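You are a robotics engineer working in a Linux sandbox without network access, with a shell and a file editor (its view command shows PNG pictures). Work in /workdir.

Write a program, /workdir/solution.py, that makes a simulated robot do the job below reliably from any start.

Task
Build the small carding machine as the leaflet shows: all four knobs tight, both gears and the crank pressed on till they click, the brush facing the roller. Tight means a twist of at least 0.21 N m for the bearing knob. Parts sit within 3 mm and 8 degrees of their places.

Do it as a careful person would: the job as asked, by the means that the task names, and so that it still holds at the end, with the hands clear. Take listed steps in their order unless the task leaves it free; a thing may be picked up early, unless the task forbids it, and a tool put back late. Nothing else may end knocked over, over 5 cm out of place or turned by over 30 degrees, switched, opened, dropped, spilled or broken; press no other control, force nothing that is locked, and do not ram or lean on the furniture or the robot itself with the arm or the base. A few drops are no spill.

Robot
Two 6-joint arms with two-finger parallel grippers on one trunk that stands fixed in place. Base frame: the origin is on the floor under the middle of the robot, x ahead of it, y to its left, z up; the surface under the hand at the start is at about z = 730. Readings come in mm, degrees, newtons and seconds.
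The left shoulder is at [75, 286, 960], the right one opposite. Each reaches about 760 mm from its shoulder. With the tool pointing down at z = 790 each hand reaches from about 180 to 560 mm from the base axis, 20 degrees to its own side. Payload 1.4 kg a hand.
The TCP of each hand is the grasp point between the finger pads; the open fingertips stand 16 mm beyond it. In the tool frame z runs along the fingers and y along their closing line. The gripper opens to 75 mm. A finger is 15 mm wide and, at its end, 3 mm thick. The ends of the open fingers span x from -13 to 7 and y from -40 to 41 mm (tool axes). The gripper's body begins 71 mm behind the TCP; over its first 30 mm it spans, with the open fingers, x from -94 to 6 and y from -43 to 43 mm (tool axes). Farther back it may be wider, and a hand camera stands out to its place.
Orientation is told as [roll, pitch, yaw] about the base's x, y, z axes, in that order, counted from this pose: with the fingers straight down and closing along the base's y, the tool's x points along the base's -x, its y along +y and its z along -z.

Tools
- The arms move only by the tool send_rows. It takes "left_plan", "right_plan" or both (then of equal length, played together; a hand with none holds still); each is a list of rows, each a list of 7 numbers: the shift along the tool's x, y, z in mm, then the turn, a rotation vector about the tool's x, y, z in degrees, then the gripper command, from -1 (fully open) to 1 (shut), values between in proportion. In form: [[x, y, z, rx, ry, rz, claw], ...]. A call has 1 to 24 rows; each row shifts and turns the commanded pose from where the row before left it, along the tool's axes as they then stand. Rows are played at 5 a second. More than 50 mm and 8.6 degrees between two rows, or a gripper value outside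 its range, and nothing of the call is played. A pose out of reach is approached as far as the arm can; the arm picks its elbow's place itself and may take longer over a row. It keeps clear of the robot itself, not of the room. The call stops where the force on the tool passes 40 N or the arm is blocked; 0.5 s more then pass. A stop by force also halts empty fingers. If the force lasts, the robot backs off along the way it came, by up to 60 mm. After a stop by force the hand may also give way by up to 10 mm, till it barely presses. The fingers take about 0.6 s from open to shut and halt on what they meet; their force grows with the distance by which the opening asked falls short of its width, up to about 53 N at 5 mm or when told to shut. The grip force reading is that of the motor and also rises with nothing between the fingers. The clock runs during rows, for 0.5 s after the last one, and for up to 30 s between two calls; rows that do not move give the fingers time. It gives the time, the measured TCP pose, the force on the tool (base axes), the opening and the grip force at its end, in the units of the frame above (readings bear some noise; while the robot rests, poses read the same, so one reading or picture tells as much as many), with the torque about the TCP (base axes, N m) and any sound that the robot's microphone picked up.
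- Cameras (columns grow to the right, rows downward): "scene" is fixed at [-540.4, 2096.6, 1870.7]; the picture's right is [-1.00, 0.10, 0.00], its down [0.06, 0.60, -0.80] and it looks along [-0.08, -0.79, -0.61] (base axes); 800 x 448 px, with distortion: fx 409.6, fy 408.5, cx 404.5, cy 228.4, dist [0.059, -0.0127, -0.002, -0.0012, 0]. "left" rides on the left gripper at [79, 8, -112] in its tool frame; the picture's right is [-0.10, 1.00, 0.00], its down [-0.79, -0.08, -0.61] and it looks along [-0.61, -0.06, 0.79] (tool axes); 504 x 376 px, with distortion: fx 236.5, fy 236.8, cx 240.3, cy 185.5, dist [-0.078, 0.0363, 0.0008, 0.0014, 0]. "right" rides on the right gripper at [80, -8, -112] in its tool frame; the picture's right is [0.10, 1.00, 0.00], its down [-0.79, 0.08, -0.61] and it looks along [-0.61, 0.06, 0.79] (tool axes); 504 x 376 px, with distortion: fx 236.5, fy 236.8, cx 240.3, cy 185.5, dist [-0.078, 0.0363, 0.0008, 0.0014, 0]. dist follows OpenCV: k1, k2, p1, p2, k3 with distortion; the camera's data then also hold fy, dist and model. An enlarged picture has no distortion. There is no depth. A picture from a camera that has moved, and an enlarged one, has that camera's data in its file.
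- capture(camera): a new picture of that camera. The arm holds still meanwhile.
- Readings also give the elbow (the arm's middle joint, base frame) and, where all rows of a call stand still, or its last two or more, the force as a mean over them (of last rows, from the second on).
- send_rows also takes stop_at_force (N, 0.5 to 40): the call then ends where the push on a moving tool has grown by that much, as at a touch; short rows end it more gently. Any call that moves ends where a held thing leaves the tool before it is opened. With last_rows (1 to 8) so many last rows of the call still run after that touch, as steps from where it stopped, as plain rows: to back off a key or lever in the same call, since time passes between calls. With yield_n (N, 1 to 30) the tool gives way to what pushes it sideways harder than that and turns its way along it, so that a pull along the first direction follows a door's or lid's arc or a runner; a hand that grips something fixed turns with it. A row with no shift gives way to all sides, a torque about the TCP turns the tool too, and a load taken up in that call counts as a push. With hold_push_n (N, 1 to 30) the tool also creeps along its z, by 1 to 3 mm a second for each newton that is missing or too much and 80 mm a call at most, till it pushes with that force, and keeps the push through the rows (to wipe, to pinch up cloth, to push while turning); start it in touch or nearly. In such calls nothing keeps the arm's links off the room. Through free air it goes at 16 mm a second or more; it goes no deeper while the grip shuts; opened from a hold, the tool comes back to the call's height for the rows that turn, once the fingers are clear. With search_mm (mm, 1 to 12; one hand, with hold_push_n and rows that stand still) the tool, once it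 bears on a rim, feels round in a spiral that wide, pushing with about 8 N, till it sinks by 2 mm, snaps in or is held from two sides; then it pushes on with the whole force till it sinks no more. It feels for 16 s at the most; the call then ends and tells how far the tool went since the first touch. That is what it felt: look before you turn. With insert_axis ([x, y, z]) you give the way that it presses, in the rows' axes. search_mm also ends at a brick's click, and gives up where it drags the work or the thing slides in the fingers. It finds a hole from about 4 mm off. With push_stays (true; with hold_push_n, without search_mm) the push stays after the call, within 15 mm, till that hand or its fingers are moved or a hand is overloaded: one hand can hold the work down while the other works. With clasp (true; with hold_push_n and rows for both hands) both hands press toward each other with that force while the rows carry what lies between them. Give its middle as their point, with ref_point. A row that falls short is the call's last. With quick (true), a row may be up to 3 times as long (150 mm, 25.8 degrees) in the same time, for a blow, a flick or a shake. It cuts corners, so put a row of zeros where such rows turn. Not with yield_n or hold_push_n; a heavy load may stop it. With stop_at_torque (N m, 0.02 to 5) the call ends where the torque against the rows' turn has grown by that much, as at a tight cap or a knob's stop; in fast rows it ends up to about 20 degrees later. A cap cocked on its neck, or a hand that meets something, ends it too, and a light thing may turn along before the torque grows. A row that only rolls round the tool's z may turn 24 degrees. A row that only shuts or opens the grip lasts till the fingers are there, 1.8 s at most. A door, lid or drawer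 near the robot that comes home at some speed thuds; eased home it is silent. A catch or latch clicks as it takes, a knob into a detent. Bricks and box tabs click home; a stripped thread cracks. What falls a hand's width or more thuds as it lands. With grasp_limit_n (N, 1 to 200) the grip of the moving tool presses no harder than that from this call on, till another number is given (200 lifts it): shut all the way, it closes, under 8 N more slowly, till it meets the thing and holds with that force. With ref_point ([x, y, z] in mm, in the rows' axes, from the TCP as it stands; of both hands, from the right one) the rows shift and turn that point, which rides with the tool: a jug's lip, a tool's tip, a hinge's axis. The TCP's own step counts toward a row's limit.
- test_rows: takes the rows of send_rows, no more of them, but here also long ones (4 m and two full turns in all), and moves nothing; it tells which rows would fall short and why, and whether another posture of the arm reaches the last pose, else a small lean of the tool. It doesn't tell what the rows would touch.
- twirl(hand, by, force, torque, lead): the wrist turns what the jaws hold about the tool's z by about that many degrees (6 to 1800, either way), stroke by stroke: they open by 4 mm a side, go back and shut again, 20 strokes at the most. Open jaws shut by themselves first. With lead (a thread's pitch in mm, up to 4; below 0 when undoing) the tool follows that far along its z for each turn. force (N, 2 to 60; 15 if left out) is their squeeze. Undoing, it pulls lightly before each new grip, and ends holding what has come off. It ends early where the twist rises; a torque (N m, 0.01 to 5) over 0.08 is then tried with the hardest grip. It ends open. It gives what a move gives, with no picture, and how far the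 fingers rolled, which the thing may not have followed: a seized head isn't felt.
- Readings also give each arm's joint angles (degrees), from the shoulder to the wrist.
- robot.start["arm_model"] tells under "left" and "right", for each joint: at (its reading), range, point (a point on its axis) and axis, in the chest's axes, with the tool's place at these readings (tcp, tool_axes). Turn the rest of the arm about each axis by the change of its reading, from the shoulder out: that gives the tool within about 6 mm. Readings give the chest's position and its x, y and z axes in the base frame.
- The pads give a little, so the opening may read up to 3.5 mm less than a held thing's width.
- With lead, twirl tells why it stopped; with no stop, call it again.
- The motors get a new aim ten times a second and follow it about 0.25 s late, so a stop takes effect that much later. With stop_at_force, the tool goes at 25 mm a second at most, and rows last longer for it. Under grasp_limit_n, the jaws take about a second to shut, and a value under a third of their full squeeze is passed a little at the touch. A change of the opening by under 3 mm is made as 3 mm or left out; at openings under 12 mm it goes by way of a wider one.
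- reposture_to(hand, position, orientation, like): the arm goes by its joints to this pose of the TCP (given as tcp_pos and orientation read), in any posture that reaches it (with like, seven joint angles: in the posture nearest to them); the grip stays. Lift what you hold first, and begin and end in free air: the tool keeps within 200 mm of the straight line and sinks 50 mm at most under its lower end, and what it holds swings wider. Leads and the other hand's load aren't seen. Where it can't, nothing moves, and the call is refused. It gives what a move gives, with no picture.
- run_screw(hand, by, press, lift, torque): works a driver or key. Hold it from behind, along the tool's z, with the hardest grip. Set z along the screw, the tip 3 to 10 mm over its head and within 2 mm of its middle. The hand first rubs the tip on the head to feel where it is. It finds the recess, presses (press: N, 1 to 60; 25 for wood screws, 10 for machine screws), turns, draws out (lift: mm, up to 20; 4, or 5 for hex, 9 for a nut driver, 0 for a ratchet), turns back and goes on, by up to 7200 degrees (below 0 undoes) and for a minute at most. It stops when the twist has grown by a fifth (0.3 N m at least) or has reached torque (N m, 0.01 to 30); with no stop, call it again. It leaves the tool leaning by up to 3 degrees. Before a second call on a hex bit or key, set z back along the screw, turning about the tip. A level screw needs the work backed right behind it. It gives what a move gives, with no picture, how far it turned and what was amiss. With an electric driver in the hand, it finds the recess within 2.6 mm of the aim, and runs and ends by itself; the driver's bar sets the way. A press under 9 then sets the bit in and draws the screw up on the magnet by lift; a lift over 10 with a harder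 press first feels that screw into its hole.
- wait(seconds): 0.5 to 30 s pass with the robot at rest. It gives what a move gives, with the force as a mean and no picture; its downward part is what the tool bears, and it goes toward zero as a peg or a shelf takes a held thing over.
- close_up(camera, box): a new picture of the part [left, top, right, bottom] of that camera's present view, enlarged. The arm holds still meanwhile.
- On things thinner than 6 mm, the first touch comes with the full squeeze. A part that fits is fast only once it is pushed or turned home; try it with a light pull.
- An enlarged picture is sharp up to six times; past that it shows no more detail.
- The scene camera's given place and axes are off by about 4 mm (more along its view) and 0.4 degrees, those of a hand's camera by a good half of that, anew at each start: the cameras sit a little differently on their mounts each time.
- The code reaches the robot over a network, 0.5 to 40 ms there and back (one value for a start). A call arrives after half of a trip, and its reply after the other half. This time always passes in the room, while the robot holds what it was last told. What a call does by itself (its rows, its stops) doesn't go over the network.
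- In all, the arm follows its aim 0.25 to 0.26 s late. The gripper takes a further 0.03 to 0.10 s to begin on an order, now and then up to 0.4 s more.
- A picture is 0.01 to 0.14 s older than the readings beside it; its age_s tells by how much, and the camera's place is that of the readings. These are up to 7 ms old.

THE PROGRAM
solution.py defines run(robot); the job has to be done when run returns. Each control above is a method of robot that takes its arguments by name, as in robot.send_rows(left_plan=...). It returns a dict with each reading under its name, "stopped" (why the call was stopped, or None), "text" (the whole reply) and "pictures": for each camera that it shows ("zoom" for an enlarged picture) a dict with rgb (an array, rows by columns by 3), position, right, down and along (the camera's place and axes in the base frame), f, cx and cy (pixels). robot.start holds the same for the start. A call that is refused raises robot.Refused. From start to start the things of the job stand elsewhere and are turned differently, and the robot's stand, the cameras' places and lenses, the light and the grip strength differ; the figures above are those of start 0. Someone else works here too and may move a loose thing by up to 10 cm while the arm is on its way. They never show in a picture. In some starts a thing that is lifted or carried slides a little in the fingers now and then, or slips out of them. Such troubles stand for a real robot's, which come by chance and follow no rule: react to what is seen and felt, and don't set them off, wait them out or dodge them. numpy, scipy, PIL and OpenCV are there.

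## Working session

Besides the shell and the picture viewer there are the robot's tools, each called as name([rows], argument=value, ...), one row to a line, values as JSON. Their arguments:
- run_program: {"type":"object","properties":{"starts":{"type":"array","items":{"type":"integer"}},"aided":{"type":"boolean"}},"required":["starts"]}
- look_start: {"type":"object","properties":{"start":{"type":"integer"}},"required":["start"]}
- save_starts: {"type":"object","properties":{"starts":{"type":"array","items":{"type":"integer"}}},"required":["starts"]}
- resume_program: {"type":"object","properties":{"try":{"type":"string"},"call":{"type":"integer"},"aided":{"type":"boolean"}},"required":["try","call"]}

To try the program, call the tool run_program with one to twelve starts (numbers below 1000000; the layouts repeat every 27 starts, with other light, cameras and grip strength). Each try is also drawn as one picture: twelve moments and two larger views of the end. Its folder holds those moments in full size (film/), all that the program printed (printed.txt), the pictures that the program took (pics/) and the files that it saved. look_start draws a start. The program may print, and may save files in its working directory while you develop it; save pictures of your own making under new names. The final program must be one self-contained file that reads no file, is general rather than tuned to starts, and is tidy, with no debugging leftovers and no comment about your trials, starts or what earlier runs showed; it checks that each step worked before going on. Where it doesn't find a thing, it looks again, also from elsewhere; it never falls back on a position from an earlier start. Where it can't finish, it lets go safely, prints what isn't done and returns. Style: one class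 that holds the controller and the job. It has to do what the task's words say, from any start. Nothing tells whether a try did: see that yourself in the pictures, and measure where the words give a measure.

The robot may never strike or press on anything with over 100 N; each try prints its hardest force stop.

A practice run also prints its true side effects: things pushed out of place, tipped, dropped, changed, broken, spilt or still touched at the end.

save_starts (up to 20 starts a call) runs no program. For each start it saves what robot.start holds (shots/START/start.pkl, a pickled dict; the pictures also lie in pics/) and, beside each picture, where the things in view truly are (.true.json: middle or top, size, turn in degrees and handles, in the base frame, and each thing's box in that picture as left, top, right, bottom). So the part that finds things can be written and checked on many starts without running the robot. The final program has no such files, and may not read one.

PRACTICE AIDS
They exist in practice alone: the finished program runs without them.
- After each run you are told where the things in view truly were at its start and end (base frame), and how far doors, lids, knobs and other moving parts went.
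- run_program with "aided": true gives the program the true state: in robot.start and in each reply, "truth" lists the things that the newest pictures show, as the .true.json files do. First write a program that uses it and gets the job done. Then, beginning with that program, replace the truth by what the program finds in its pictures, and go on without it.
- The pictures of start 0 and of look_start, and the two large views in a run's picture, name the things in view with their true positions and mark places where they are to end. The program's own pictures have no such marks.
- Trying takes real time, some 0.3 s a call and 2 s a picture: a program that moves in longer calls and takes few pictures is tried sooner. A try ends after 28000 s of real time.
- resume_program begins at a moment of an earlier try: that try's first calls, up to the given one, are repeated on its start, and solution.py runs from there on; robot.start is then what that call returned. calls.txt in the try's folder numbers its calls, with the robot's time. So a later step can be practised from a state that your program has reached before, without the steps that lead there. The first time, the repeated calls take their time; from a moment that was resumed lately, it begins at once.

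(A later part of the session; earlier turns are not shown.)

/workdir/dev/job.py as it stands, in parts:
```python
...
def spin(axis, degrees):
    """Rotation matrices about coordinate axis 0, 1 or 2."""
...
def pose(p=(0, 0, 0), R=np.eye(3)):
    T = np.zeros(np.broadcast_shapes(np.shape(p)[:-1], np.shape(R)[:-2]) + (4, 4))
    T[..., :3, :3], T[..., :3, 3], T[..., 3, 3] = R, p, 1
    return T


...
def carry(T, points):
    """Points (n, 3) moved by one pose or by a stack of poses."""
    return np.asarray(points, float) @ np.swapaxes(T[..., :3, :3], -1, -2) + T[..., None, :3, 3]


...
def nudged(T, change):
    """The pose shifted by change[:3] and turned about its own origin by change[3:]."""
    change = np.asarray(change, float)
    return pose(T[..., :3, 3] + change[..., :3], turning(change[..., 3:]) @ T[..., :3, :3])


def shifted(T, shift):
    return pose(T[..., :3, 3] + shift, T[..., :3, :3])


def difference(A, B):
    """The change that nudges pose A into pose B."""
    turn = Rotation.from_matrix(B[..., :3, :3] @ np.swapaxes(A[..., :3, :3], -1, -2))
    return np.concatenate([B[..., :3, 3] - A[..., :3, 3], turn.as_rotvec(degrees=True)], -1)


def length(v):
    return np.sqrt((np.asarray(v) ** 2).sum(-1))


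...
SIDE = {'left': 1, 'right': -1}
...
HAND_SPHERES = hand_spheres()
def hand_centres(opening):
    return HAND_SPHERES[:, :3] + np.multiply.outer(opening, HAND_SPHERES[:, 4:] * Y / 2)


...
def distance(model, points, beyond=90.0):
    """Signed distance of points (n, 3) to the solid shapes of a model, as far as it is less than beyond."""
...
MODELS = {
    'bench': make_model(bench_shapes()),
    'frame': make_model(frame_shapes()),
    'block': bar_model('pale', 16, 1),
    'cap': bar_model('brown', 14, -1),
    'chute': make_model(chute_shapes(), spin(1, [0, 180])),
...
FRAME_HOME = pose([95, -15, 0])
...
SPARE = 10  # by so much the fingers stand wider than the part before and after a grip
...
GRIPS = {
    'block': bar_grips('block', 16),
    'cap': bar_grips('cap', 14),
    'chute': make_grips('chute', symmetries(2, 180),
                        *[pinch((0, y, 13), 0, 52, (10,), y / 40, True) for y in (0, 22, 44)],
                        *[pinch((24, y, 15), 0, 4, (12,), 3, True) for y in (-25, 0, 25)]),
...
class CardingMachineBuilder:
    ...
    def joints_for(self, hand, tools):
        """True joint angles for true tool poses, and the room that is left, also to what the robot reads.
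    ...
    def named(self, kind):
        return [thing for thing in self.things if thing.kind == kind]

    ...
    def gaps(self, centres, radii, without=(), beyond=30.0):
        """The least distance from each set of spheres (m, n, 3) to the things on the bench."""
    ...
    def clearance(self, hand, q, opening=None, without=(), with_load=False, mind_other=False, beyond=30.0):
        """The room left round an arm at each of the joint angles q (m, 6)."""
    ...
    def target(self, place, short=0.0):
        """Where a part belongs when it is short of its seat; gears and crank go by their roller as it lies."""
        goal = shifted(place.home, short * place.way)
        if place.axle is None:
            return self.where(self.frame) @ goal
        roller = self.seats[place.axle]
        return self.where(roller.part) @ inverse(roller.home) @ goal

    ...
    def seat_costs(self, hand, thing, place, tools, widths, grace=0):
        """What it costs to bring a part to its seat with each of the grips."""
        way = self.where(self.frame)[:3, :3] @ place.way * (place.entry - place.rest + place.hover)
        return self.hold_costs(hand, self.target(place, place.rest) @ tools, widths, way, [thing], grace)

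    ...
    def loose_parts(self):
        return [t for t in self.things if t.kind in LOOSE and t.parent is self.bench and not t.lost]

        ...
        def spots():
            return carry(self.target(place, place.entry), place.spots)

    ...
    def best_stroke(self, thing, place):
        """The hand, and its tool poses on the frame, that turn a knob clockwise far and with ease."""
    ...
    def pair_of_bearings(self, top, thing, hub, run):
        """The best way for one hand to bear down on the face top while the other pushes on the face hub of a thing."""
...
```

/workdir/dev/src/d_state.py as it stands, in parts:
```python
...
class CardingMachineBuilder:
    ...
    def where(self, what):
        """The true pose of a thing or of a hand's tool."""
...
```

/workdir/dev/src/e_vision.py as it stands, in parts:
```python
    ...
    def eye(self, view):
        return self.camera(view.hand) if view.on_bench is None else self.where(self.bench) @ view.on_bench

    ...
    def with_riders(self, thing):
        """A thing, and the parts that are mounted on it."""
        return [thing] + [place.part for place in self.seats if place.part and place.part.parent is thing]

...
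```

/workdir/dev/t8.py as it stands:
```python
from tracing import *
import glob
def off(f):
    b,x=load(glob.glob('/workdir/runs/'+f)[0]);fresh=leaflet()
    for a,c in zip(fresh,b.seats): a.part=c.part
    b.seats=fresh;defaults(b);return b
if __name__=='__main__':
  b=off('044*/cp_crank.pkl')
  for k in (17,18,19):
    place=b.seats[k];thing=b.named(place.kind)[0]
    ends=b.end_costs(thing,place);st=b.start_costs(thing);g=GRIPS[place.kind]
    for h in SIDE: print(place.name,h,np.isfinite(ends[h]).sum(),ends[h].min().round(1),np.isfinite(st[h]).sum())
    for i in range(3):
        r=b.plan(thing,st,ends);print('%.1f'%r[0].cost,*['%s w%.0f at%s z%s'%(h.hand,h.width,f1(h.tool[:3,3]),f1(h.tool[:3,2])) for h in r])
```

```bash
cd /workdir; cat dev/src/c_kit.py; cat dev/t24.py; cat full.sh mk.sh; ls runs/067_start153/*.pkl
```

```text
# ---------------------------------------------------------------- the kit

def bench_shapes():
    """The board with its holders and what stands round it, from the middle of the board's top."""
    shapes = [
        box('board', (-165, 165), (-440, 440), mark(0)),
        box('bench', (-165, 165), (-440, 440), (-9, 0), sharp=0),
        box('bench', (-200, 600), (-570, 1000), (-45, -9), sharp=0),
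        box('any', (198, 420), (-225, 238), (-9, 71), sharp=0),
        box('any', (206, 420), (-212, 212), (71, 130), sharp=0),
        box('any', (245, 420), (-212, 212), (130, 200), sharp=0),
        box('any', (290, 420), (-212, 212), (200, 340), sharp=0),
        box('any', (-900, 600), (-700, -620), (-700, 900), sharp=0),
        box('pale', (-66, -44), (-6, 16), (0, 52)),
        box('pale', (-70, -40), (-140, -110), (0, 26.5)),
        box('hole', (-61, -49), (-131, -119), mark(26.5)),
        box('pale', (-53.5, -28.5), (-297, -263), (0, 22)),
    ]
    shapes += [box('pale', x, (208, 300), (0, 27)) for x in ((-76.5, -71.5), (-58.5, -53.5))]
    shapes += [box('pale', x, (-220.5, -180), (0, 9.5)) for x in ((-66.5, -61.5), (-48.5, -43.5))]
    for x, (y, z) in itertools.product(((44, 52), (128, 136)), ((257.5, 55), (-262.5, 25))):
        shapes.append(box('pale', x, (y - 14, y + 14), (0, z)))
        shapes += [box('pale', x, ends, (z, z + 6)) for ends in ((y - 14, y - 5.5), (y + 5.5, y + 14))]
    shapes += [rod('pale', 2, (-130, y), 7, (0, 8), sharp=0) for y in (-90, -140, -190, -240)]
    return shapes


def frame_shapes():
    """The machine's base, from the point on the board under the middle of its four studs."""
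    shapes = [
        box('black', (-50, 50), (-148, 183), (0, 8), sharp=0),
        box('oak', (-52, 52), (-150, 185), (8, 22), fillet=2),
        box('oak', (-20, 20), (85, 160), (22, 48)),
        box('pale', (-14, 14), (-144, -116), (22, 62)),
        box('hole', (-6, 6), (-136, -124), mark(62)),
        box('pale', (34, 50), (164, 180), (22, 74)),
        rod('hole', 2, (42, 172), 2.4, mark(74)),
        box('label', mark(-49), (-131, -59), (38, 51)),
    ]
    shapes += [box('oak', (x - 9, x + 9), (-148, 124), (22, 66)) for x in (-40, 40)]
    shapes += [rod('steel', 2, at, 3, (66, 113), fillet=1.5) for at in itertools.product((-40, 40), (-108, 108))]
    shapes += [rod('brass', 2, (0, y), 3.5, (48, 57), fillet=2) for y in (95, 150)]
    return shapes


def bar_model(stuff, height, notched):
    """A bearing block or cap from its middle, lying along y; notched is +1 for notches on top."""
    top = height / 2
    shapes = [box(stuff, (-9, 9), (-121, 121), (-top, top))]
    shapes += [rod('hole', 2, (0, y), 3.5, mark(z)) for y in (-108, 108) for z in (-top, top)]
    for y in (-40.5, 40.5):
        shapes.append(box(stuff, (-9, 9), (y - 5.4, y + 5.4), mark(notched * top), sharp=0.5))
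        shapes += [rod(stuff, 0, (y, notched * top), 5.4, mark(x), sharp=0.5) for x in (-9, 9)]
    across = [(x, y, top, 0, 0, 1) for x in (-6, -2, 2, 6) for y in (-4, -2, 0, 2, 4)]
    mouths = [(9 * side, y, top - depth, side, 0, 0) for side in (-1, 1)
              for y, depth in ((-3, 1.5), (-1, 1.5), (1, 1.5), (3, 1.5), (-2, 3), (0, 3), (2, 3), (0, 4.2))]
    notch = np.array(across + mouths) * [1, 1, notched, 1, 1, notched]
    notches = np.concatenate([notch + [0, y, 0, 0, 0, 0] for y in (-40.5, 40.5)])
    return make_model(shapes, spin(1, [0, 90, 180, 270]), SimpleNamespace(point=notches[:, :3], normal=notches[:, 3:]))


def chute_shapes():
    shapes = [box('cream', (-26, 26), (-56, 56), (0, 6))]
    shapes += [box('cream', x, (-56, 56), (6, 20)) for x in ((-26, -22), (22, 26))]
    return shapes + [rod('hole', 2, (0, y), 3.9, mark(z)) for y in (-27.5, 27.5) for z in (0, 6)]


def roller_shapes(radius, tip):
    """A roller from the middle of its drum, with the long end of its axle toward -x."""
    return [rod('card', 0, (0, 0), radius + 4, (-24, 24), sharp=0),
            rod('pale', 0, (0, 0), radius, (-27, 27), fillet=1.5), rod('brass', 0, (0, 0), 12.8, mark(-27)),
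            rod('steel', 0, (0, 0), 5, (-54, 52)), rod('steel', 0, (0, 0), 3.5, (-tip, -54), fillet=1)]


def gear_shapes(radius):
    shapes = [rod('yellow', 0, (0, 0), radius, (-5, 5), sharp=0.3)]
    for x in (-5, 5):
        shapes += [rod('brass', 0, (0, 0), 7.8, mark(x), sharp=0.5), rod('hole', 0, (0, 0), 4.6, mark(1.02 * x))]
    return shapes


def crank_shapes():
    """The crank from the middle of its hub, with the arm up and the handle toward -x."""
    return [rod('black', 0, (0, 0), 11.5, (-6, 6)), box('black', (-4.5, 3), (-6.7, 6.7), (0, 62), fillet=1.5),
            rod('pale', 0, (0, 55.5), 8.2, (-42.5, -5), fillet=5, sharp=0.6)]


def knob_shapes():
    return [rod('brass', 2, (0, 0), 7.3, (0, 21)), rod('black', 2, (0, 0), 14, (21, 33), fillet=1, sharp=0.5),
            rod('brass', 2, (0, 0), 6.6, mark(33)), rod('hole', 2, (0, 0), 3.9, mark(33.1))]


def washer_shapes():
    return [rod('brass', 2, (0, 0), 10.9, (0, 4))] + [rod('hole', 2, (0, 0), 4.1, mark(z)) for z in (0, 4)]


def pick_shapes():
    """The batt pick from the lower end of its handle."""
    return [rod('brown', 2, (0, 0), 7.1, (0, 54), fillet=4, sharp=0.6), rod('steel', 2, (0, 0), 1.5, (-50, 0))]


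def brush_shapes():
    """The brush from the root of its peg, with the bristles toward +y."""
    return [box('red', (-5.3, 5.3), (-5.3, 5.3), (-26, 0)), box('red', (-24, 24), (-8, 7.7), (0, 50), fillet=1.5),
            box('black', (-20.5, 20.5), (7.7, 31.5), (9, 30.5), sharp=0.3)]


MODELS = {
    'bench': make_model(bench_shapes()),
    'frame': make_model(frame_shapes()),
    'block': bar_model('pale', 16, 1),
    'cap': bar_model('brown', 14, -1),
    'chute': make_model(chute_shapes(), spin(1, [0, 180])),
    'small roller': make_model(roller_shapes(18, 65), spin(2, [0, 180])),
    'large roller': make_model(roller_shapes(48, 78), spin(2, [0, 180])),
    'washer': make_model(washer_shapes()),
    'knob': make_model(knob_shapes()),
    'large gear': make_model(gear_shapes(60.5)),
    'small gear': make_model(gear_shapes(22)),
    'crank': make_model(crank_shapes()),
    'pick': make_model(pick_shapes()),
    'brush': make_model(brush_shapes(), spin(1, [0, 180]), pivot=25 * Z),
}

TRUNK = make_model([rod('black', 2, (0, 0), 75, (0, 1800)), box('black', (-300, 173), (-440, 440), (794, 862)),
                    rod('black', 2, (60, 300), 64, (862, 1020)), rod('black', 2, (60, -300), 64, (862, 1020))])

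# The room that gears and crank need in front of the frame.
FORECOURT = make_model([box('pale', (-145, -52), (-90, 100), (0, 80))])

# The room that a hand likes to have round a part.
ELBOW_ROOM = make_model([rod('pale', 2, (0, 0), 55, (-60, 100))])

WEIGHTS = dict.fromkeys(MODELS, 0.3) | {'large roller': 3.0, 'small roller': 1.1}  # N

BOARD_HEIGHT = 739
FRAME_HOME = pose([95, -15, 0])

# Where the board's holders keep their parts.
HOLDERS = [('small roller', (90, -262.5, 29)), ('large roller', (90, 257.5, 59)), ('large gear', (-65, 253.3, 59.5)),
           ('small gear', (-55, -200.5, 20.5)), ('crank', (-41, -280, 11.5)), ('pick', (-55, 5, 52))]
HOLDERS += [('washer', (-130, y, 8)) for y in (-90, -140, -190, -240)]

# The parts whose places have to be searched for.
LOOSE = ['chute', 'brush'] + 2 * ['block'] + 2 * ['cap'] + 4 * ['knob']


"""offline: rebuild views of a run at given call numbers"""
from t8 import *
from t17 import loadp
import json
from PIL import Image
def setread(b,P,n):
    rd=dict(b.reading)
    for hand in SIDE:
        ps=[p for p in P if p['hand']==hand and p['n']<=n]
        if not ps: continue
        p=ps[-1];T=p['pose']
        rd[hand+'_tcp_pos']=T[:3,3];rd[hand+'_orientation']=Rotation.from_matrix(T[:3,:3]@DOWN.T).as_euler('xyz',degrees=True)
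        rd[hand+'_joint angles']=np.insert(p['q'],2,0);rd[hand+'_width']=p['width']
    b.take_reading(rd)
def picture(run,n):
    calls=[int(l.split()[0]) for l in open('/workdir/runs/%s/calls.txt'%run) if 'close_up' in l]
    nums=sorted(int(os.path.basename(f).split('_')[0]) for f in glob.glob('/workdir/runs/%s/pics/*_zoom.png'%run))
    f='/workdir/runs/%s/pics/%03d_zoom'%(run,nums[calls.index(n)]);d=json.load(open(f+'.json'));d['rgb']=np.array(Image.open(f+'.png').convert('RGB'));return d
def views_at(b,run,calls,keep=True):
    P=loadp('/workdir/runs/%s/plays.pkl'%run);out=[]
    for n in calls:
        setread(b,P,n);pic=picture(run,n)
        hand=min(SIDE,key=lambda h:length(b.camera(h)[:3,3]-pic['position']))
        v=b.prepare_view(hand,pic)
        if keep: b.absorb([v]);b.keep(v)
        out.append(v)
    return out
def notch2(self,thing,T,views,show=False):
    notches, total = thing.model.notches, 0.0
    for view in views if notches else ():
        camera = self.eye(view)
        points = carry(T, notches.point + np.array([0, -12, 12, -24, 24])[:, None, None] * Y)
        rays, seen = points - camera[:3, 3], carry(inverse(camera), points)
        pixels = self.project(view, seen)
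        free = self.first_hits(camera[:3, 3], rays.reshape(-1, 3), without=[thing])[0].reshape(5, -1) > 1
        shown = (free & self.in_view(view, pixels))[:3].all(0)
        facing = -(notches.normal @ T[:3, :3].T * unit(rays[0])).sum(1)
        tone = tones(cv2.remap(cv2.GaussianBlur(view.rgb,(0,0),1.0), np.float32(pixels), None, cv2.INTER_LINEAR))* [1, 1.5, 1.5]
        contrast = length((tone[1:3] - tone[0])).min(0)
        plain = length(tone[3:]-tone[1:3]).min(0)
        weight = np.clip(facing * view.f / np.maximum(seen[0, :, 2], 1) - 0.25, 0, 1) * shown
        if show: print('   w%.1f contrast %.3f plain %.3f'%(weight.sum(),weight@contrast/max(weight.sum(),1e-9),weight@plain/max(weight.sum(),1e-9)),np.histogram(contrast,[0,.02,.04,.07,.1,.15,.3,9],weights=weight)[0].round(1))
        total += weight @ (np.clip((contrast-plain) / 0.12,0, 1) - 0.25)
    return total
if __name__=='__main__':
  for run,cp,calls,near in (('054_start5','cp_near_cap.pkl',(522,524),(609,-423)),('054_start5','cp_far_cap.pkl',(452,454),(545,-388)),('054_start5','cp_near_cap_again.pkl',(590,592),(539,-50))):
    b=off(run+'/'+cp);thing=min(b.named('cap'),key=lambda t:length(carry(t.local,[t.model.centre])[0,:2]+[540,-30]-near))
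    vs=views_at(b,run,calls);centre=pose(thing.model.centre)
    for R in thing.model.guises:
        t=b.try_pose(thing,b.where(thing)@centre@pose(R=R)@inverse(centre),vs,[1.5,1.5,1,3,3,1]);n=b.notch_evidence(thing,t.pose,vs)
        print(calls,'up',f1(t.pose[:3,2]),'z %.1f edges %.1f notch %.1f new %.1f'%(t.pose[2,3],t.evidence-n,n,notch2(b,thing,t.pose,vs,True)))
#!/bin/bash
# whole job, traced; with RUN CP it goes on from a checkpoint
python3 /workdir/dev/build.py
if [ -z "$1" ]; then CP=None; else CP="'$(ls -d /workdir/runs/$1*|tail -1)/cp_$2.pkl'"; grep "CHECKPOINT ${2//_/ }\$" $(ls -d /workdir/runs/$1*|tail -1)/log.txt|tail -1; ls -d /workdir/runs/$1*|tail -1; fi
cat > /workdir/solution.py <<EOT
import sys;sys.path.insert(0,'/workdir/dev')
from tracing import *
def run(robot):
    cp=$CP
    b=begin(robot,cp)
    if cp: b.prepare=lambda:None
    try: b.build()
    except Exception as e: b.log(''.join(traceback.format_exc().splitlines(True)[-9:]));print('CRASH',repr(e))
    b.checkpoint('last')
EOT
#!/bin/bash
# usage: mk.sh RUN CPNAME LASTSEAT [extra code file]
python3 /workdir/dev/build.py
if [ "$1" = new ]; then CP=None; else CP="'$(ls -d /workdir/runs/$1*|tail -1)/cp_$2.pkl'"; grep "CHECKPOINT ${2//_/ }\$" $(ls -d /workdir/runs/$1*|tail -1)/log.txt; ls -d /workdir/runs/$1*|tail -1; fi
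cat > /workdir/solution.py <<EOT
import sys;sys.path.insert(0,'/workdir/dev')
from tracing import *
def run(robot):
    cp=$CP
    b=begin(robot,cp)
    try:
        if not cp: b.prepare()
        for p in b.seats[:$3]:
            if p.part is None: b.mount(p)
        b.checkpoint('end')
$( [ -n "$4" ] && sed 's/^/        /' $4 )
    except Exception as e: b.log(repr(e) if isinstance(e,Trouble) else ''.join(traceback.format_exc().splitlines(True)[-7:]));b.checkpoint('last')
EOT
runs/067_start153/cp_far_left_knob.pkl
runs/067_start153/cp_far_right_knob.pkl
runs/067_start153/cp_large_gear.pkl
runs/067_start153/cp_large_gear_again.pkl
runs/067_start153/cp_last.pkl
runs/067_start153/cp_near_left_knob.pkl
runs/067_start153/cp_near_right_knob.pkl
runs/067_start153/cp_t3.pkl
runs/067_start153/plays.pkl
```

```bash
cd /workdir/dev; export PYTHONPATH=/workdir/dev:$PYTHONPATH; cat > /tmp/scan18b.py <<'E'
from t24 import *
b=off('067_start153/cp_large_gear.pkl')
print('bench',f1(b.where(b.bench)[:3,3]),f1(difference(np.eye(4),b.where(b.bench))[3:]),'frame',f1(difference(FRAME_HOME,b.frame.local)))
for t in b.loose_parts(): print(t.kind,f1(t.local[:3,3]))
def cost(k,rest=None,gr=0):
    place=b.seats[k];thing=place.part or b.named(place.kind)[0];g=GRIPS[place.kind]
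    old=place.rest
    if rest is not None: place.rest=rest
    c=min((b.seat_costs(h,thing,place,g.tool,g.width,gr)+g.cost).min() for h in SIDE)
    place.rest=old
    return c
for dx in (-44,-52,-60,-68):
  for yaw in (-10,-7,-4,-1,2,5):
    b.frame.local=nudged(FRAME_HOME,[dx,8,0,0,0,yaw])
    print(dx,yaw,'knobFR %.0f knobFL %.0f gear %.0f small %.0f crank %.0f pick %.0f brush'%(cost(12),cost(11),cost(15),cost(16),cost(17),cost(18)),' '.join('%.0f'%cost(19,r) for r in (0,6,10,14)),flush=True)
E
time python3 /tmp/scan18b.py
```

```text
bench [582.9 131.8 740.2] [0.0 0.0 0.9] frame [-36.5 10.8 0.1 0.0 -0.3 -11.3]
brush [-112.8 -35.4 31.0]
-44 -10 knobFR 1 knobFL 1 gear inf small 1 crank 3 pick 1 brush 4 4 4 4
-44 -7 knobFR 1 knobFL 1 gear inf small 1 crank 1 pick 1 brush 6 6 5 5
-44 -4 knobFR 1 knobFL 1 gear inf small 1 crank 1 pick 1 brush inf inf 9 9
-44 -1 knobFR 1 knobFL 1 gear 5 small 1 crank 1 pick 1 brush inf inf inf inf
-44 2 knobFR 1 knobFL 1 gear 2 small 1 crank 1 pick 1 brush inf inf inf inf
-44 5 knobFR 2 knobFL 1 gear 1 small 1 crank 1 pick 1 brush inf inf inf inf
-52 -10 knobFR 1 knobFL 1 gear inf small 1 crank 3 pick 1 brush 4 4 4 4
-52 -7 knobFR 1 knobFL 1 gear inf small 1 crank 1 pick 1 brush 6 6 4 4
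-52 -4 knobFR 1 knobFL 1 gear inf small 1 crank 1 pick 1 brush 22 21 6 5
-52 -1 knobFR 1 knobFL 1 gear 3 small 1 crank 1 pick 1 brush inf inf 9 8
-52 2 knobFR 1 knobFL 1 gear 2 small 1 crank 1 pick 1 brush inf inf 12 12
-52 5 knobFR 1 knobFL 1 gear 1 small 1 crank 1 pick 1 brush inf inf 25 25
-60 -10 knobFR 1 knobFL 1 gear 12 small 1 crank 2 pick 1 brush 4 4 4 4
-60 -7 knobFR 1 knobFL 1 gear inf small 1 crank 1 pick 1 brush 5 5 4 4
-60 -4 knobFR 1 knobFL 1 gear 7 small 1 crank 1 pick 1 brush 15 16 5 4
-60 -1 knobFR 1 knobFL 1 gear 2 small 1 crank 1 pick 1 brush inf inf 5 5
-60 2 knobFR 1 knobFL 1 gear 1 small 1 crank 1 pick 1 brush inf inf 6 6
-60 5 knobFR 1 knobFL 1 gear 1 small 1 crank 1 pick 1 brush inf inf 7 7
-68 -10 knobFR 1 knobFL 1 gear 5 small 1 crank 1 pick 1 brush 5 4 4 4
-68 -7 knobFR 1 knobFL 1 gear 9 small 1 crank 1 pick 1 brush 5 5 4 4
-68 -4 knobFR 1 knobFL 1 gear 3 small 1 crank 1 pick 1 brush 14 14 4 4
-68 -1 knobFR 1 knobFL 1 gear 2 small 1 crank 1 pick 1 brush inf inf 5 4
-68 2 knobFR 1 knobFL 1 gear 1 small 1 crank 1 pick 1 brush inf inf 5 4
-68 5 knobFR 1 knobFL 1 gear 1 small 1 crank 1 pick 1 brush inf inf 5 5
real	0m18.657s
user	0m18.340s
sys	0m0.337s
```

```bash
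cd /workdir; cat dev/src/g_motion.py | sed -n 1,140p; cat dev/src/i_screwing.py
```

```text
    # ------------------------------------------------------------ keeping clear

    def arm_shape(self, hand, q, opening=None):
        """Centres (..., n, 3) and radii of spheres that fill a hand and its arm."""
        local = hand_centres(self.opening(hand) if opening is None else opening)
        links, radii = arm_spheres(hand, q)
        centres = np.concatenate([carry(self.tool_at(hand, q), local), carry(self.base_error(hand), links)], -2)
        return centres, np.r_[HAND_SPHERES[:, 3], radii]

    def gaps(self, centres, radii, without=(), beyond=30.0):
        """The least distance from each set of spheres (m, n, 3) to the things on the bench."""
        points, radii = centres.reshape(-1, 3), np.broadcast_to(radii, centres.shape[:-1]).ravel()
        gap = np.full(len(points), beyond)
        for thing in self.things:
            if thing.lost or any(thing is t for t in without):
                continue
            model = thing.model
            local = carry(inverse(self.where(thing)), points)
            near = (np.abs(local - model.centre) - model.extent).max(1) < radii + beyond
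            for size in (radii <= 13, radii > 13):
                chosen = np.flatnonzero(near & size)
                if len(chosen):
                    found = distance(model, local[chosen], beyond + radii[chosen].max()) - radii[chosen]
                    gap[chosen] = np.minimum(gap[chosen], found)
        return gap.reshape(centres.shape[:-1]).min(-1)

    @staticmethod
    def arms_gap(centres, radii, other_centres, other_radii):
        """The least distance from each set of spheres (m, n, 3) to one other set."""
        gap = (cdist(centres.reshape(-1, 3), other_centres) - other_radii).min(1, initial=np.inf)
        return (gap.reshape(centres.shape[:-1]) - radii).min(-1)

    def read_shape(self, hand, q, opening=None, effort=0.0):
        """Like arm_shape, but where the robot takes the arm to be, which is what it guards itself by."""
        q = self.as_read(hand, q) + effort
        links, radii = arm_spheres(hand, q)
        centres = carry(forward(hand, q)[0], hand_centres(self.opening(hand) if opening is None else opening))
        return np.concatenate([centres, links], -2), np.r_[HAND_SPHERES[:, 3], radii]

    def own_gap(self, hand, q, opening):
        """The room between a hand and the robot itself, both as it truly stands and as the robot reads it."""
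        both = np.array([q, self.as_read(hand, q)])
        links, radii = arm_spheres(hand, both)
        bulk = HAND_SPHERES[:, 3] > 9
        centres = carry(forward(hand, both)[0], hand_centres(opening)[..., bulk, :])
        centres = np.concatenate([centres, links[..., :1, :]], -2)
        sizes = np.r_[HAND_SPHERES[bulk, 3], radii[0]]
        trunk = distance(TRUNK, centres.reshape(-1, 3)).reshape(centres.shape[:-1]) - sizes
        upper_arm = length(centres[0, :, -21:-1, None] - links[0, :, None, -3:]) - sizes[-21:-1, None] - radii[-3:]
        return np.minimum(trunk.min((0, 2)), upper_arm.min((1, 2)))

    def clearance(self, hand, q, opening=None, without=(), with_load=False, mind_other=False, beyond=30.0):
        """The room left round an arm at each of the joint angles q (m, 6)."""
        load, opening = self.arms[hand].load, self.opening(hand) if opening is None else opening
        centres, radii = self.arm_shape(hand, q, opening)
        gap = self.own_gap(hand, q, opening)
        if load and with_load:
            cloud = carry(self.tool_at(hand, q) @ load.local, load.model.cloud)
            gap = np.minimum(gap, distance(TRUNK, cloud.reshape(-1, 3)).reshape(len(q), -1).min(1))
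            centres, radii = np.concatenate([centres, cloud], 1), np.pad(radii, (0, cloud.shape[1]))
        skipped = [*without, load] + ([] if mind_other else [self.arms[OTHER[hand]].load])
        gap = np.minimum(gap, self.gaps(centres, radii, skipped, beyond))
        if mind_other:
            other = self.arm_shape(OTHER[hand], self.joints(OTHER[hand]))
            near = (length(other[0][:, None] - centres.reshape(-1, 3)[::7]).min(1) < 170) & (other[1] > 4)
            gap = np.minimum(gap, self.arms_gap(centres, radii, other[0][near], other[1][near]) - 10)
        return gap

    def lead_out(self, hand, q):
        """The nearest joint angles, a straight move up or back from q, that leave arm and load good room."""
        T, steps = self.tool_at(hand, q), np.arange(0, 130, 8.0)
        ways = unit(np.array([Z, -T[:3, 2], Z - T[:3, 2], -X, Z - X, Z + Y, Z - Y]))
        lines, room = self.joints_for(hand, shifted(T, steps[:, None] * ways[:, None]))
        gap = self.clearance(hand, lines.reshape(-1, 6), with_load=True, mind_other=True, beyond=25).reshape(room.shape)
        narrowest = np.minimum.accumulate(np.where((room > 2) | (steps == 0), gap, -np.inf), 1)
        merit = np.minimum(gap, 24) - 0.04 * steps - 5 * np.maximum(min(gap[0, 0] - 0.7, 9) - narrowest, 0)
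        return lines.reshape(-1, 6)[np.where(narrowest > min(gap[0, 0] - 0.7, 0), merit, -np.inf).argmax()]

    def route(self, hand, start, goal, margin):
        """Joint angles to pass on the way to goal, such that arm and load keep a margin; None if there are none."""
        ends = forward(hand, [start, goal])[0]
        end_gaps = self.clearance(hand, np.array([start, goal]), with_load=True, mind_other=True)
        stops = [start, goal, self.rest_joints(hand)]
        for T, rise, back in itertools.product(ends, (35, 80, 140, 210), (0, 0.6, 1.5)):
            inward = unit((SHOULDER * [1, SIDE[hand], 1] - T[:3, 3]) * [1, 1, 0])
            q, room = backward(hand, shifted(T, rise * (Z + back * inward)))
            stops += [q] if room > 2 else []
        for T, back in itertools.product(ends, (40, 90)):
            q, room = backward(hand, T @ pose(-back * Z))
            stops += [q] if room > 2 else []
        for share in self.random.uniform(size=20):
            q = start + share * (goal - start) + self.random.normal(size=6) * 18 - [0, 20, 0, 0, 0, 0]
            stops += [q] if backward(hand, forward(hand, q)[0])[1] > 10 and q[2] > 25 else []
        stops = np.array(stops)
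        roomy = self.clearance(hand, stops, with_load=True, mind_other=True) > margin
        vias = [k for k in range(2, len(stops)) if roomy[k]]
        cost = length((stops[:, None] - stops) * [1.5, 1.5, 1.2, 0.8, 0.8, 0.5]) + 8
        ways = [(0, *via, 1) for count in (0, 1, 2) for via in itertools.permutations(vias, count)]
        ways += [(0, a, 2, b, 1) for a, b in itertools.permutations(vias[1:], 2) if roomy[2]]
        ways.sort(key=lambda way: cost[way[:-1], way[1:]].sum())
        free = {}

        def passable(a, b):
            if (a, b) not in free:
                q = np.linspace(stops[a], stops[b], int(cost[a, b] / 2.5) + 2)
                tools = forward(hand, q)[0]
                need = np.full(len(q), margin)
                for end, gap in zip(ends, end_gaps):
                    need = np.minimum(need, gap - 1 + 0.15 * length(tools[:, :3, 3] - end[:3, 3]))
                free[a, b] = (self.clearance(hand, q, with_load=True, mind_other=True, beyond=margin + 1) > need).all()
            return free[a, b]

        for way in ways:
            legs = list(zip(way, way[1:]))
            if len(free) < 150 and all(free.get(leg, True) for leg in legs) and all(passable(*leg) for leg in legs):
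                return stops[list(way)]
        return None

    @staticmethod
    def rest_joints(hand):
        return backward(hand, pose([270, SIDE[hand] * 320, 1010], spin(1, -15) @ DOWN))[0]

    # ------------------------------------------------------------ moving

    def as_read(self, hand, q):
        """The joint readings at which the arm truly stands at q."""
        return q - self.joint_error(hand, q - self.joint_error(hand, q))

    def misreading(self, hand, tools):
        """How far from each of some true poses the robot reads its tool. Where that is far, it stops its moves."""
        return length((forward(hand, self.as_read(hand, self.joints_for(hand, tools)[0]))[0] - tools)[:, :3, 3])

    def effort(self, hand, force, point, q=None):
        """By how much the soft joints must be aimed beyond where they stand to exert a force at a point."""
        _, points, axes = forward(hand, self.joints(hand) if q is None else q)
        return (np.cross(point[..., None, :] - points, force) * axes).sum(-1) / 1000 * (1 / STIFFNESS + USUAL_FLEX)

    def burden(self, hand, q):
        """The effort that bears the weight of the hand's load."""
        load = self.arms[hand].load

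    # ------------------------------------------------------------ screwing

    def best_stroke(self, thing, place):
        """The hand, and its tool poses on the frame, that turn a knob clockwise far and with ease."""
        grips, frame, options = GRIPS['knob'], self.where(self.frame), []
        tools = place.home @ grips.tool[grips.cost == 0].reshape(len(grips.turns), -1, 4, 4)
        for hand in SIDE:
            q, room = self.joints_for(hand, frame @ shifted(tools, np.outer([-2, 7, 35], Z)[:, None, None]))
            room = np.minimum(room[:2].min(0), room[2] + 3)
            free = room > 12
            for level in q[:2]:
                if free.any():
                    free[free] = self.clearance(hand, level[free], KNOB_OPENING, [thing], beyond=9) > 4
            each = np.where(free, strain(np.maximum(room, 12)), np.inf)
            each += tools[..., 2, 2] + self.dislike(frame @ tools) / 2
            worst = np.maximum.accumulate([np.roll(each, k, 0) for k in range(16)])[2:]
            costs = worst + 24 / np.arange(2, 16)[:, None, None]
            steps, turn, grip = np.unravel_index(costs.argmin(), costs.shape)
            options.append((costs.min(), hand, tools[turn, grip], 15 * (steps + 2)))
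        cost, hand, first, sweep = min(options, key=lambda option: option[0])
        if np.isinf(cost):
            raise Trouble(f'no room to turn the {place.name}')
        turns = pose(R=spin(2, -np.linspace(0, sweep, 2 * sweep // 15 + 1)))
        return hand, place.home @ turns @ inverse(place.home) @ first, sweep

    def knob_height(self, thing, place, hand):
        """Measure how far a knob on its stud still is from its seat."""
        on_stud = shifted(place.home, self.offset(thing, place)[0] * Z)
        self.believe(thing, self.frame, on_stud, [0.2, 0.2, 1.5, 0.5, 0.5, 0.1])
        self.absorb(self.views_of(thing, [hand]))
        if thing.support < LIKELY:
            thing.checked = False
            raise Trouble(f'the {place.name} is not seen on its stud')
        return self.offset(thing, place)[0][0]

    def screw(self, thing, place):
        """Run a knob down its stud, stroke by stroke, till it takes the twist."""
        hand, stroke, sweep = self.best_stroke(thing, place)
        height, spot = self.offset(thing, place)[0][0], [8 * Z]

        def tools(above=0):
            return self.where(self.frame) @ shifted(stroke, (height - 1.5 + above) * Z)

        self.rest(OTHER[hand])
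        self.ready(hand, KNOB_OPENING)
        self.travel(hand, self.joints_for(hand, tools(30)[0])[0])
        for above in (26, 22):
            height = self.knob_height(thing, place, hand)
            self.settle(hand, tools(above)[0], spot, 2)
        for count in range(int(2 * 360 * place.rest / PITCH / sweep) + 5):
            if count % 4 == 1:
                height = self.knob_height(thing, place, hand)
            self.settle(hand, tools()[0], spot, 2.5, 0 * Z)
            turn, head = tools()[1:], self.where(thing)[:3, 3] + 27 * Z
            efforts = self.effort(hand, -FEEL * Z, head, self.joints_for(hand, turn)[0])
            if self.trace(hand, turn, np.r_[efforts[:-1], np.zeros((1, 6))], opening=0, stop_at_torque=TWIST):
                height = max(height - PITCH * sweep / 360, 0)
                thing.local = shifted(place.home, height * Z)
            else:
                resisted = 'torque' in (self.reading['stopped'] or '') and self.holds(hand, 28)
                self.fingers(hand, KNOB_OPENING)
                height = self.knob_height(thing, place, hand)
                if resisted and height < 0.8:
                    self.glide(hand, shifted(self.where(hand), 25 * Z))
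                    return
            reached = length(difference(tools(), self.aimed(hand)[None])).argmin()
            self.trace(hand, tools()[np.r_[reached:0:-2, 0]], opening=KNOB_OPENING, quick=True)
        raise Trouble(f'the {place.name} does not get tight')
```

```bash
cd /workdir/dev; export PYTHONPATH=/workdir/dev:$PYTHONPATH; cat > /tmp/scan18c.py <<'E'
from t24 import *
import job
b=off('067_start153/cp_large_gear.pkl')
place=b.seats[19];thing=b.named('brush')[0]
G=[(x,z,p,r) for x in (-20,-14,-7,0,7,14,20) for z in (42,46) for p in range(0,360,5) for r in (0,180)]
square=np.roll(np.eye(3),0,0)
tools=np.array([pose((x,0,z),square@spin(1,p)@spin(2,r))@pose([0,0,-10]) for x,z,p,r in G])
m=MODELS['brush'];centres=carry(tools,hand_centres(np.full(len(tools),20.7)))
ok=(distance(m,centres.reshape(-1,3)).reshape(len(tools),-1)-HAND_SPHERES[:,3]).min(1)>1
G=[g for g,o in zip(G,ok) if o];tools=tools[ok];w=np.full(len(tools),15.7)
for dx,yaw in ((-44,-1),(-44,2),(-38,2),(-38,5)):
  b.frame.local=nudged(FRAME_HOME,[dx,8,0,0,0,yaw])
  for rest in (0,6,10,14):
    place.rest=rest
    for h in SIDE:
        T=b.target(place,rest)@tools
        q,room=b.joints_for(h,np.stack([T,shifted(T,(38-rest)*Z)]));room=room.min(0)
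        gap=np.full(len(T),-99.);k=np.flatnonzero(room>-5)
        if len(k): gap[k]=b.clearance(h,q[0][k],w[k]+SPARE,[thing],beyond=9)
        i=np.minimum(room-9,gap-0.5).argmax()
        print(dx,yaw,'rest',rest,h,G[i],'room %.1f gap %.1f'%(room[i],gap[i]))
E
time python3 /tmp/scan18c.py; grep -n "def backward" -A32 src/a_geometry.py; grep -n "def strain" -A4 src/*.py
```

```text
-44 -1 rest 0 left (20, 46, 125, 0) room 16.1 gap 0.0
-44 -1 rest 0 right (20, 46, 125, 0) room 19.3 gap 0.0
-44 -1 rest 6 left (20, 46, 125, 0) room 16.1 gap 2.0
-44 -1 rest 6 right (20, 46, 125, 0) room 19.3 gap 2.0
-44 -1 rest 10 left (14, 46, 125, 0) room 20.8 gap 3.0
-44 -1 rest 10 right (14, 46, 125, 0) room 24.2 gap 3.0
-44 -1 rest 14 left (14, 46, 125, 0) room 20.8 gap 6.0
-44 -1 rest 14 right (14, 46, 125, 0) room 24.1 gap 6.0
-44 2 rest 0 left (20, 42, 125, 0) room 7.7 gap -1.0
-44 2 rest 0 right (20, 46, 125, 0) room 17.3 gap 0.0
-44 2 rest 6 left (7, 46, 125, 0) room 16.6 gap 0.0
-44 2 rest 6 right (20, 46, 125, 0) room 17.3 gap 2.0
-44 2 rest 10 left (14, 46, 125, 0) room 11.3 gap 3.0
-44 2 rest 10 right (14, 46, 125, 0) room 22.4 gap 3.0
-44 2 rest 14 left (14, 46, 120, 0) room 27.5 gap 4.0
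-44 2 rest 14 right (14, 46, 125, 0) room 22.4 gap 6.0
-38 2 rest 0 left (20, 46, 120, 0) room 18.3 gap -2.0
-38 2 rest 0 right (20, 46, 125, 0) room 12.4 gap 0.0
-38 2 rest 6 left (7, 46, 125, 0) room 12.0 gap 0.0
-38 2 rest 6 right (20, 46, 125, 0) room 12.4 gap 2.0
-38 2 rest 10 left (7, 42, 125, 0) room 12.8 gap 0.0
-38 2 rest 10 right (14, 46, 125, 0) room 17.4 gap 3.0
-38 2 rest 14 left (14, 46, 120, 0) room 22.8 gap 4.0
-38 2 rest 14 right (14, 46, 125, 0) room 17.4 gap 6.0
-38 5 rest 0 left (20, 46, 120, 0) room 8.6 gap -2.0
-38 5 rest 0 right (20, 46, 125, 0) room 9.6 gap 0.0
-38 5 rest 6 left (20, 46, 120, 0) room 8.6 gap 0.0
-38 5 rest 6 right (20, 46, 125, 0) room 9.6 gap 2.0
-38 5 rest 10 left (14, 46, 120, 0) room 12.9 gap 0.0
-38 5 rest 10 right (14, 46, 125, 0) room 14.9 gap 3.0
-38 5 rest 14 left (14, 46, 120, 0) room 12.9 gap 4.0
-38 5 rest 14 right (14, 46, 125, 0) room 14.9 gap 6.0
125:def backward(hand, T):
126-    """Joint angles for tool poses, and how much room (about mm) is left to the limits of the arm."""
127-    side, R = SIDE[hand], T[..., :3, :3]
128-    centre = T[..., :3, 3] - R @ WRIST_TO_TCP - SHOULDER * [1, side, 1]
129-    swing = np.degrees(np.arctan2(centre[..., 1], centre[..., 0]))
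130-    M = spin(2, -swing) @ R @ spin(1, -90)
131-    pitch = np.arctan2(-M[..., 2, 0], M[..., 0, 0])
132-    yaw = np.degrees(np.arcsin(np.clip(M[..., 1, 0], -1, 1)))
133-    roll = np.degrees(np.arctan2(-M[..., 1, 2], M[..., 1, 1]))
134-    out = length(centre[..., :2]) - SHOULDER_OUT - WRIST * np.cos(pitch)
135-    up = centre[..., 2] + WRIST * np.sin(pitch)
136-    span, a, b = np.hypot(out, up), UPPER_ARM, length(FOREARM)
137-    lean = np.degrees(np.arctan2(out, up) - np.arccos(np.clip((a * a + span ** 2 - b * b) / (2 * a * span), -1, 1)))
138-    bend = np.degrees(np.arccos(np.clip((span ** 2 - a * a - b * b) / (2 * a * b), -1, 1))
139-                      + np.arctan2(FOREARM[2], FOREARM[0]))
140-    q = np.stack([-side * swing, lean, bend, np.degrees(pitch) - lean - bend + 90, 90 + side * yaw, -side * roll], -1)
141-    return q, np.minimum(a + b - span, slack(q))
142-
143-
144-def slack(q):
145-    """How much room (about mm) joint angles leave to the stretched arm and to the joints' limits."""
146-    free = np.minimum(q - JOINT_LOW, JOINT_HIGH - q) - [6, 6, 0, 6, 20, 6]
147-    bend = np.radians(q[..., 2]) - np.arctan2(FOREARM[2], FOREARM[0])
148-    return np.minimum((UPPER_ARM + length(FOREARM)) * (1 - np.cos(np.maximum(bend, 0) / 2)), 4 * free.min(-1))
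149-
150-
151-def strain(room):
152-    """The cost of working with little room: an arm that is nearly stretched follows its aim badly."""
153-    return 25 / room + (19 / room) ** 4
154-
155-
156-def weight_torques(hand, q):
157-    """Rough torque (N m) of the arm's own weight about each joint."""
src/a_geometry.py:151:def strain(room):
src/a_geometry.py-152-    """The cost of working with little room: an arm that is nearly stretched follows its aim badly."""
src/a_geometry.py-153-    return 25 / room + (19 / room) ** 4
src/a_geometry.py-154-
src/a_geometry.py-155-
real	0m2.276s
user	0m2.207s
sys	0m0.113s
```

```bash
cd /workdir/dev; export PYTHONPATH=/workdir/dev:$PYTHONPATH; cat > /tmp/scan18d.py <<'E'
from t24 import *
b=off('067_start153/cp_large_gear.pkl')
bench0=b.bench.local.copy()
def cost(k,gr=0):
    place=b.seats[k];thing=place.part or b.named(place.kind)[0];g=GRIPS[place.kind]
    return min((b.seat_costs(h,thing,place,g.tool,g.width,gr)+g.cost).min() for h in SIDE)
def stroke(k):
    try: return b.best_stroke(b.seats[k].part,b.seats[k])[2]
    except Trouble: return 0
def press(k):
    place=b.seats[k];thing=b.named(place.kind)[0]
    keep=thing.parent,thing.local
    thing.parent,thing.local=b.frame,shifted(place.home,place.rest*place.way)
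    knob=min((o for o in b.seats if o.kind=='knob'),key=lambda o:length(o.home[:3,3]-place.home[:3,3]))
    try:
        d,p=b.pair_of_bearings(b.where(knob.part)@pose(33*Z),thing,b.target(place,place.rest)@pose(-place.spots[0],spin(1,-90)),place.rest);r='%.0f+%.0f'%(d.cost,p.cost)
    except Trouble: r='none'
    thing.parent,thing.local=keep
    return r
def hover(k):
    place=b.seats[k];thing=b.named(place.kind)[0]
    return b.gaps(carry(b.target(place,place.entry+place.hover),thing.model.cloud)[None],0.0,[thing,b.frame]+b.with_riders(b.frame))[0]
for far in (0,7):
 b.bench.local=shifted(bench0,far*X)
 for dx,yaw in ((-44,0),(-44,4),(-40,2),(-36,0),(-36,4),(-40,-11)):
    b.frame.local=nudged(FRAME_HOME,[dx,8,0,0,0,yaw])
    print(far,dx,yaw,'washerFR %.0f'%cost(8),'strokes',[stroke(k) for k in (11,12,13,14)],'gear %.0f/%.0f'%(cost(15),cost(15,3)),'press',[press(k) for k in (15,16,17)],'hover',['%.0f'%hover(k) for k in (15,16,17)],flush=True)
E
time python3 /tmp/scan18d.py; cd /workdir; ls -d runs/*_start{18,45,72,99,126,153} 2>/dev/null; grep -h "TROUBLE" runs/067_start153/log.txt | head -20
```

```text
0 -44 0 washerFR 4 strokes [np.int64(75), np.int64(45), np.int64(105), np.int64(90)] gear 3/2 press ['10+17', '17+13', '17+12'] hover ['10', '24', '-7']
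0 -44 4 washerFR 3 strokes [np.int64(75), np.int64(30), np.int64(105), np.int64(75)] gear 2/1 press ['11+16', '18+12', '18+11'] hover ['8', '25', '-7']
0 -40 2 washerFR 3 strokes [np.int64(75), np.int64(45), np.int64(105), np.int64(90)] gear 2/2 press ['11+16', '18+12', '18+11'] hover ['13', '27', '-7']
0 -36 0 washerFR 4 strokes [np.int64(75), np.int64(45), np.int64(105), np.int64(90)] gear 7/4 press ['11+17', '18+13', '18+12'] hover ['18', '27', '-7']
0 -36 4 washerFR 3 strokes [np.int64(75), np.int64(30), np.int64(120), np.int64(75)] gear 2/2 press ['none', '18+13', '18+12'] hover ['16', '30', '-7']
0 -40 -11 washerFR 4 strokes [np.int64(75), np.int64(45), np.int64(105), np.int64(105)] gear inf/inf press ['12+15', '16+16', '16+16'] hover ['14', '7', '-4']
7 -44 0 washerFR 4 strokes [np.int64(75), np.int64(45), np.int64(105), np.int64(90)] gear 6/4 press ['11+17', '18+13', '18+12'] hover ['10', '24', '-7']
7 -44 4 washerFR 3 strokes [np.int64(75), np.int64(30), np.int64(105), np.int64(75)] gear 2/2 press ['11+16', '18+13', '18+12'] hover ['8', '25', '-7']
7 -40 2 washerFR 4 strokes [np.int64(60), np.int64(30), np.int64(105), np.int64(90)] gear 3/2 press ['11+17', '18+13', '18+12'] hover ['13', '27', '-7']
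7 -36 0 washerFR 4 strokes [np.int64(60), np.int64(30), np.int64(105), np.int64(75)] gear inf/8 press ['11+18', '18+13', '18+12'] hover ['18', '27', '-7']
7 -36 4 washerFR 4 strokes [np.int64(75), np.int64(30), np.int64(120), np.int64(75)] gear 2/2 press ['none', '20+13', '20+12'] hover ['16', '30', '-7']
7 -40 -11 washerFR 4 strokes [np.int64(75), np.int64(45), np.int64(105), np.int64(90)] gear inf/inf press ['12+15', '17+15', '17+15'] hover ['14', '7', '-4']
runs/019_start18
runs/024_start18
runs/059_start72
runs/060_start99
runs/063_start126
runs/065_start153
runs/066_start153
runs/067_start153
1564  2468  TROUBLE the large gear could not be fitted
real	0m15.922s
user	0m15.774s
sys	0m0.177s
```

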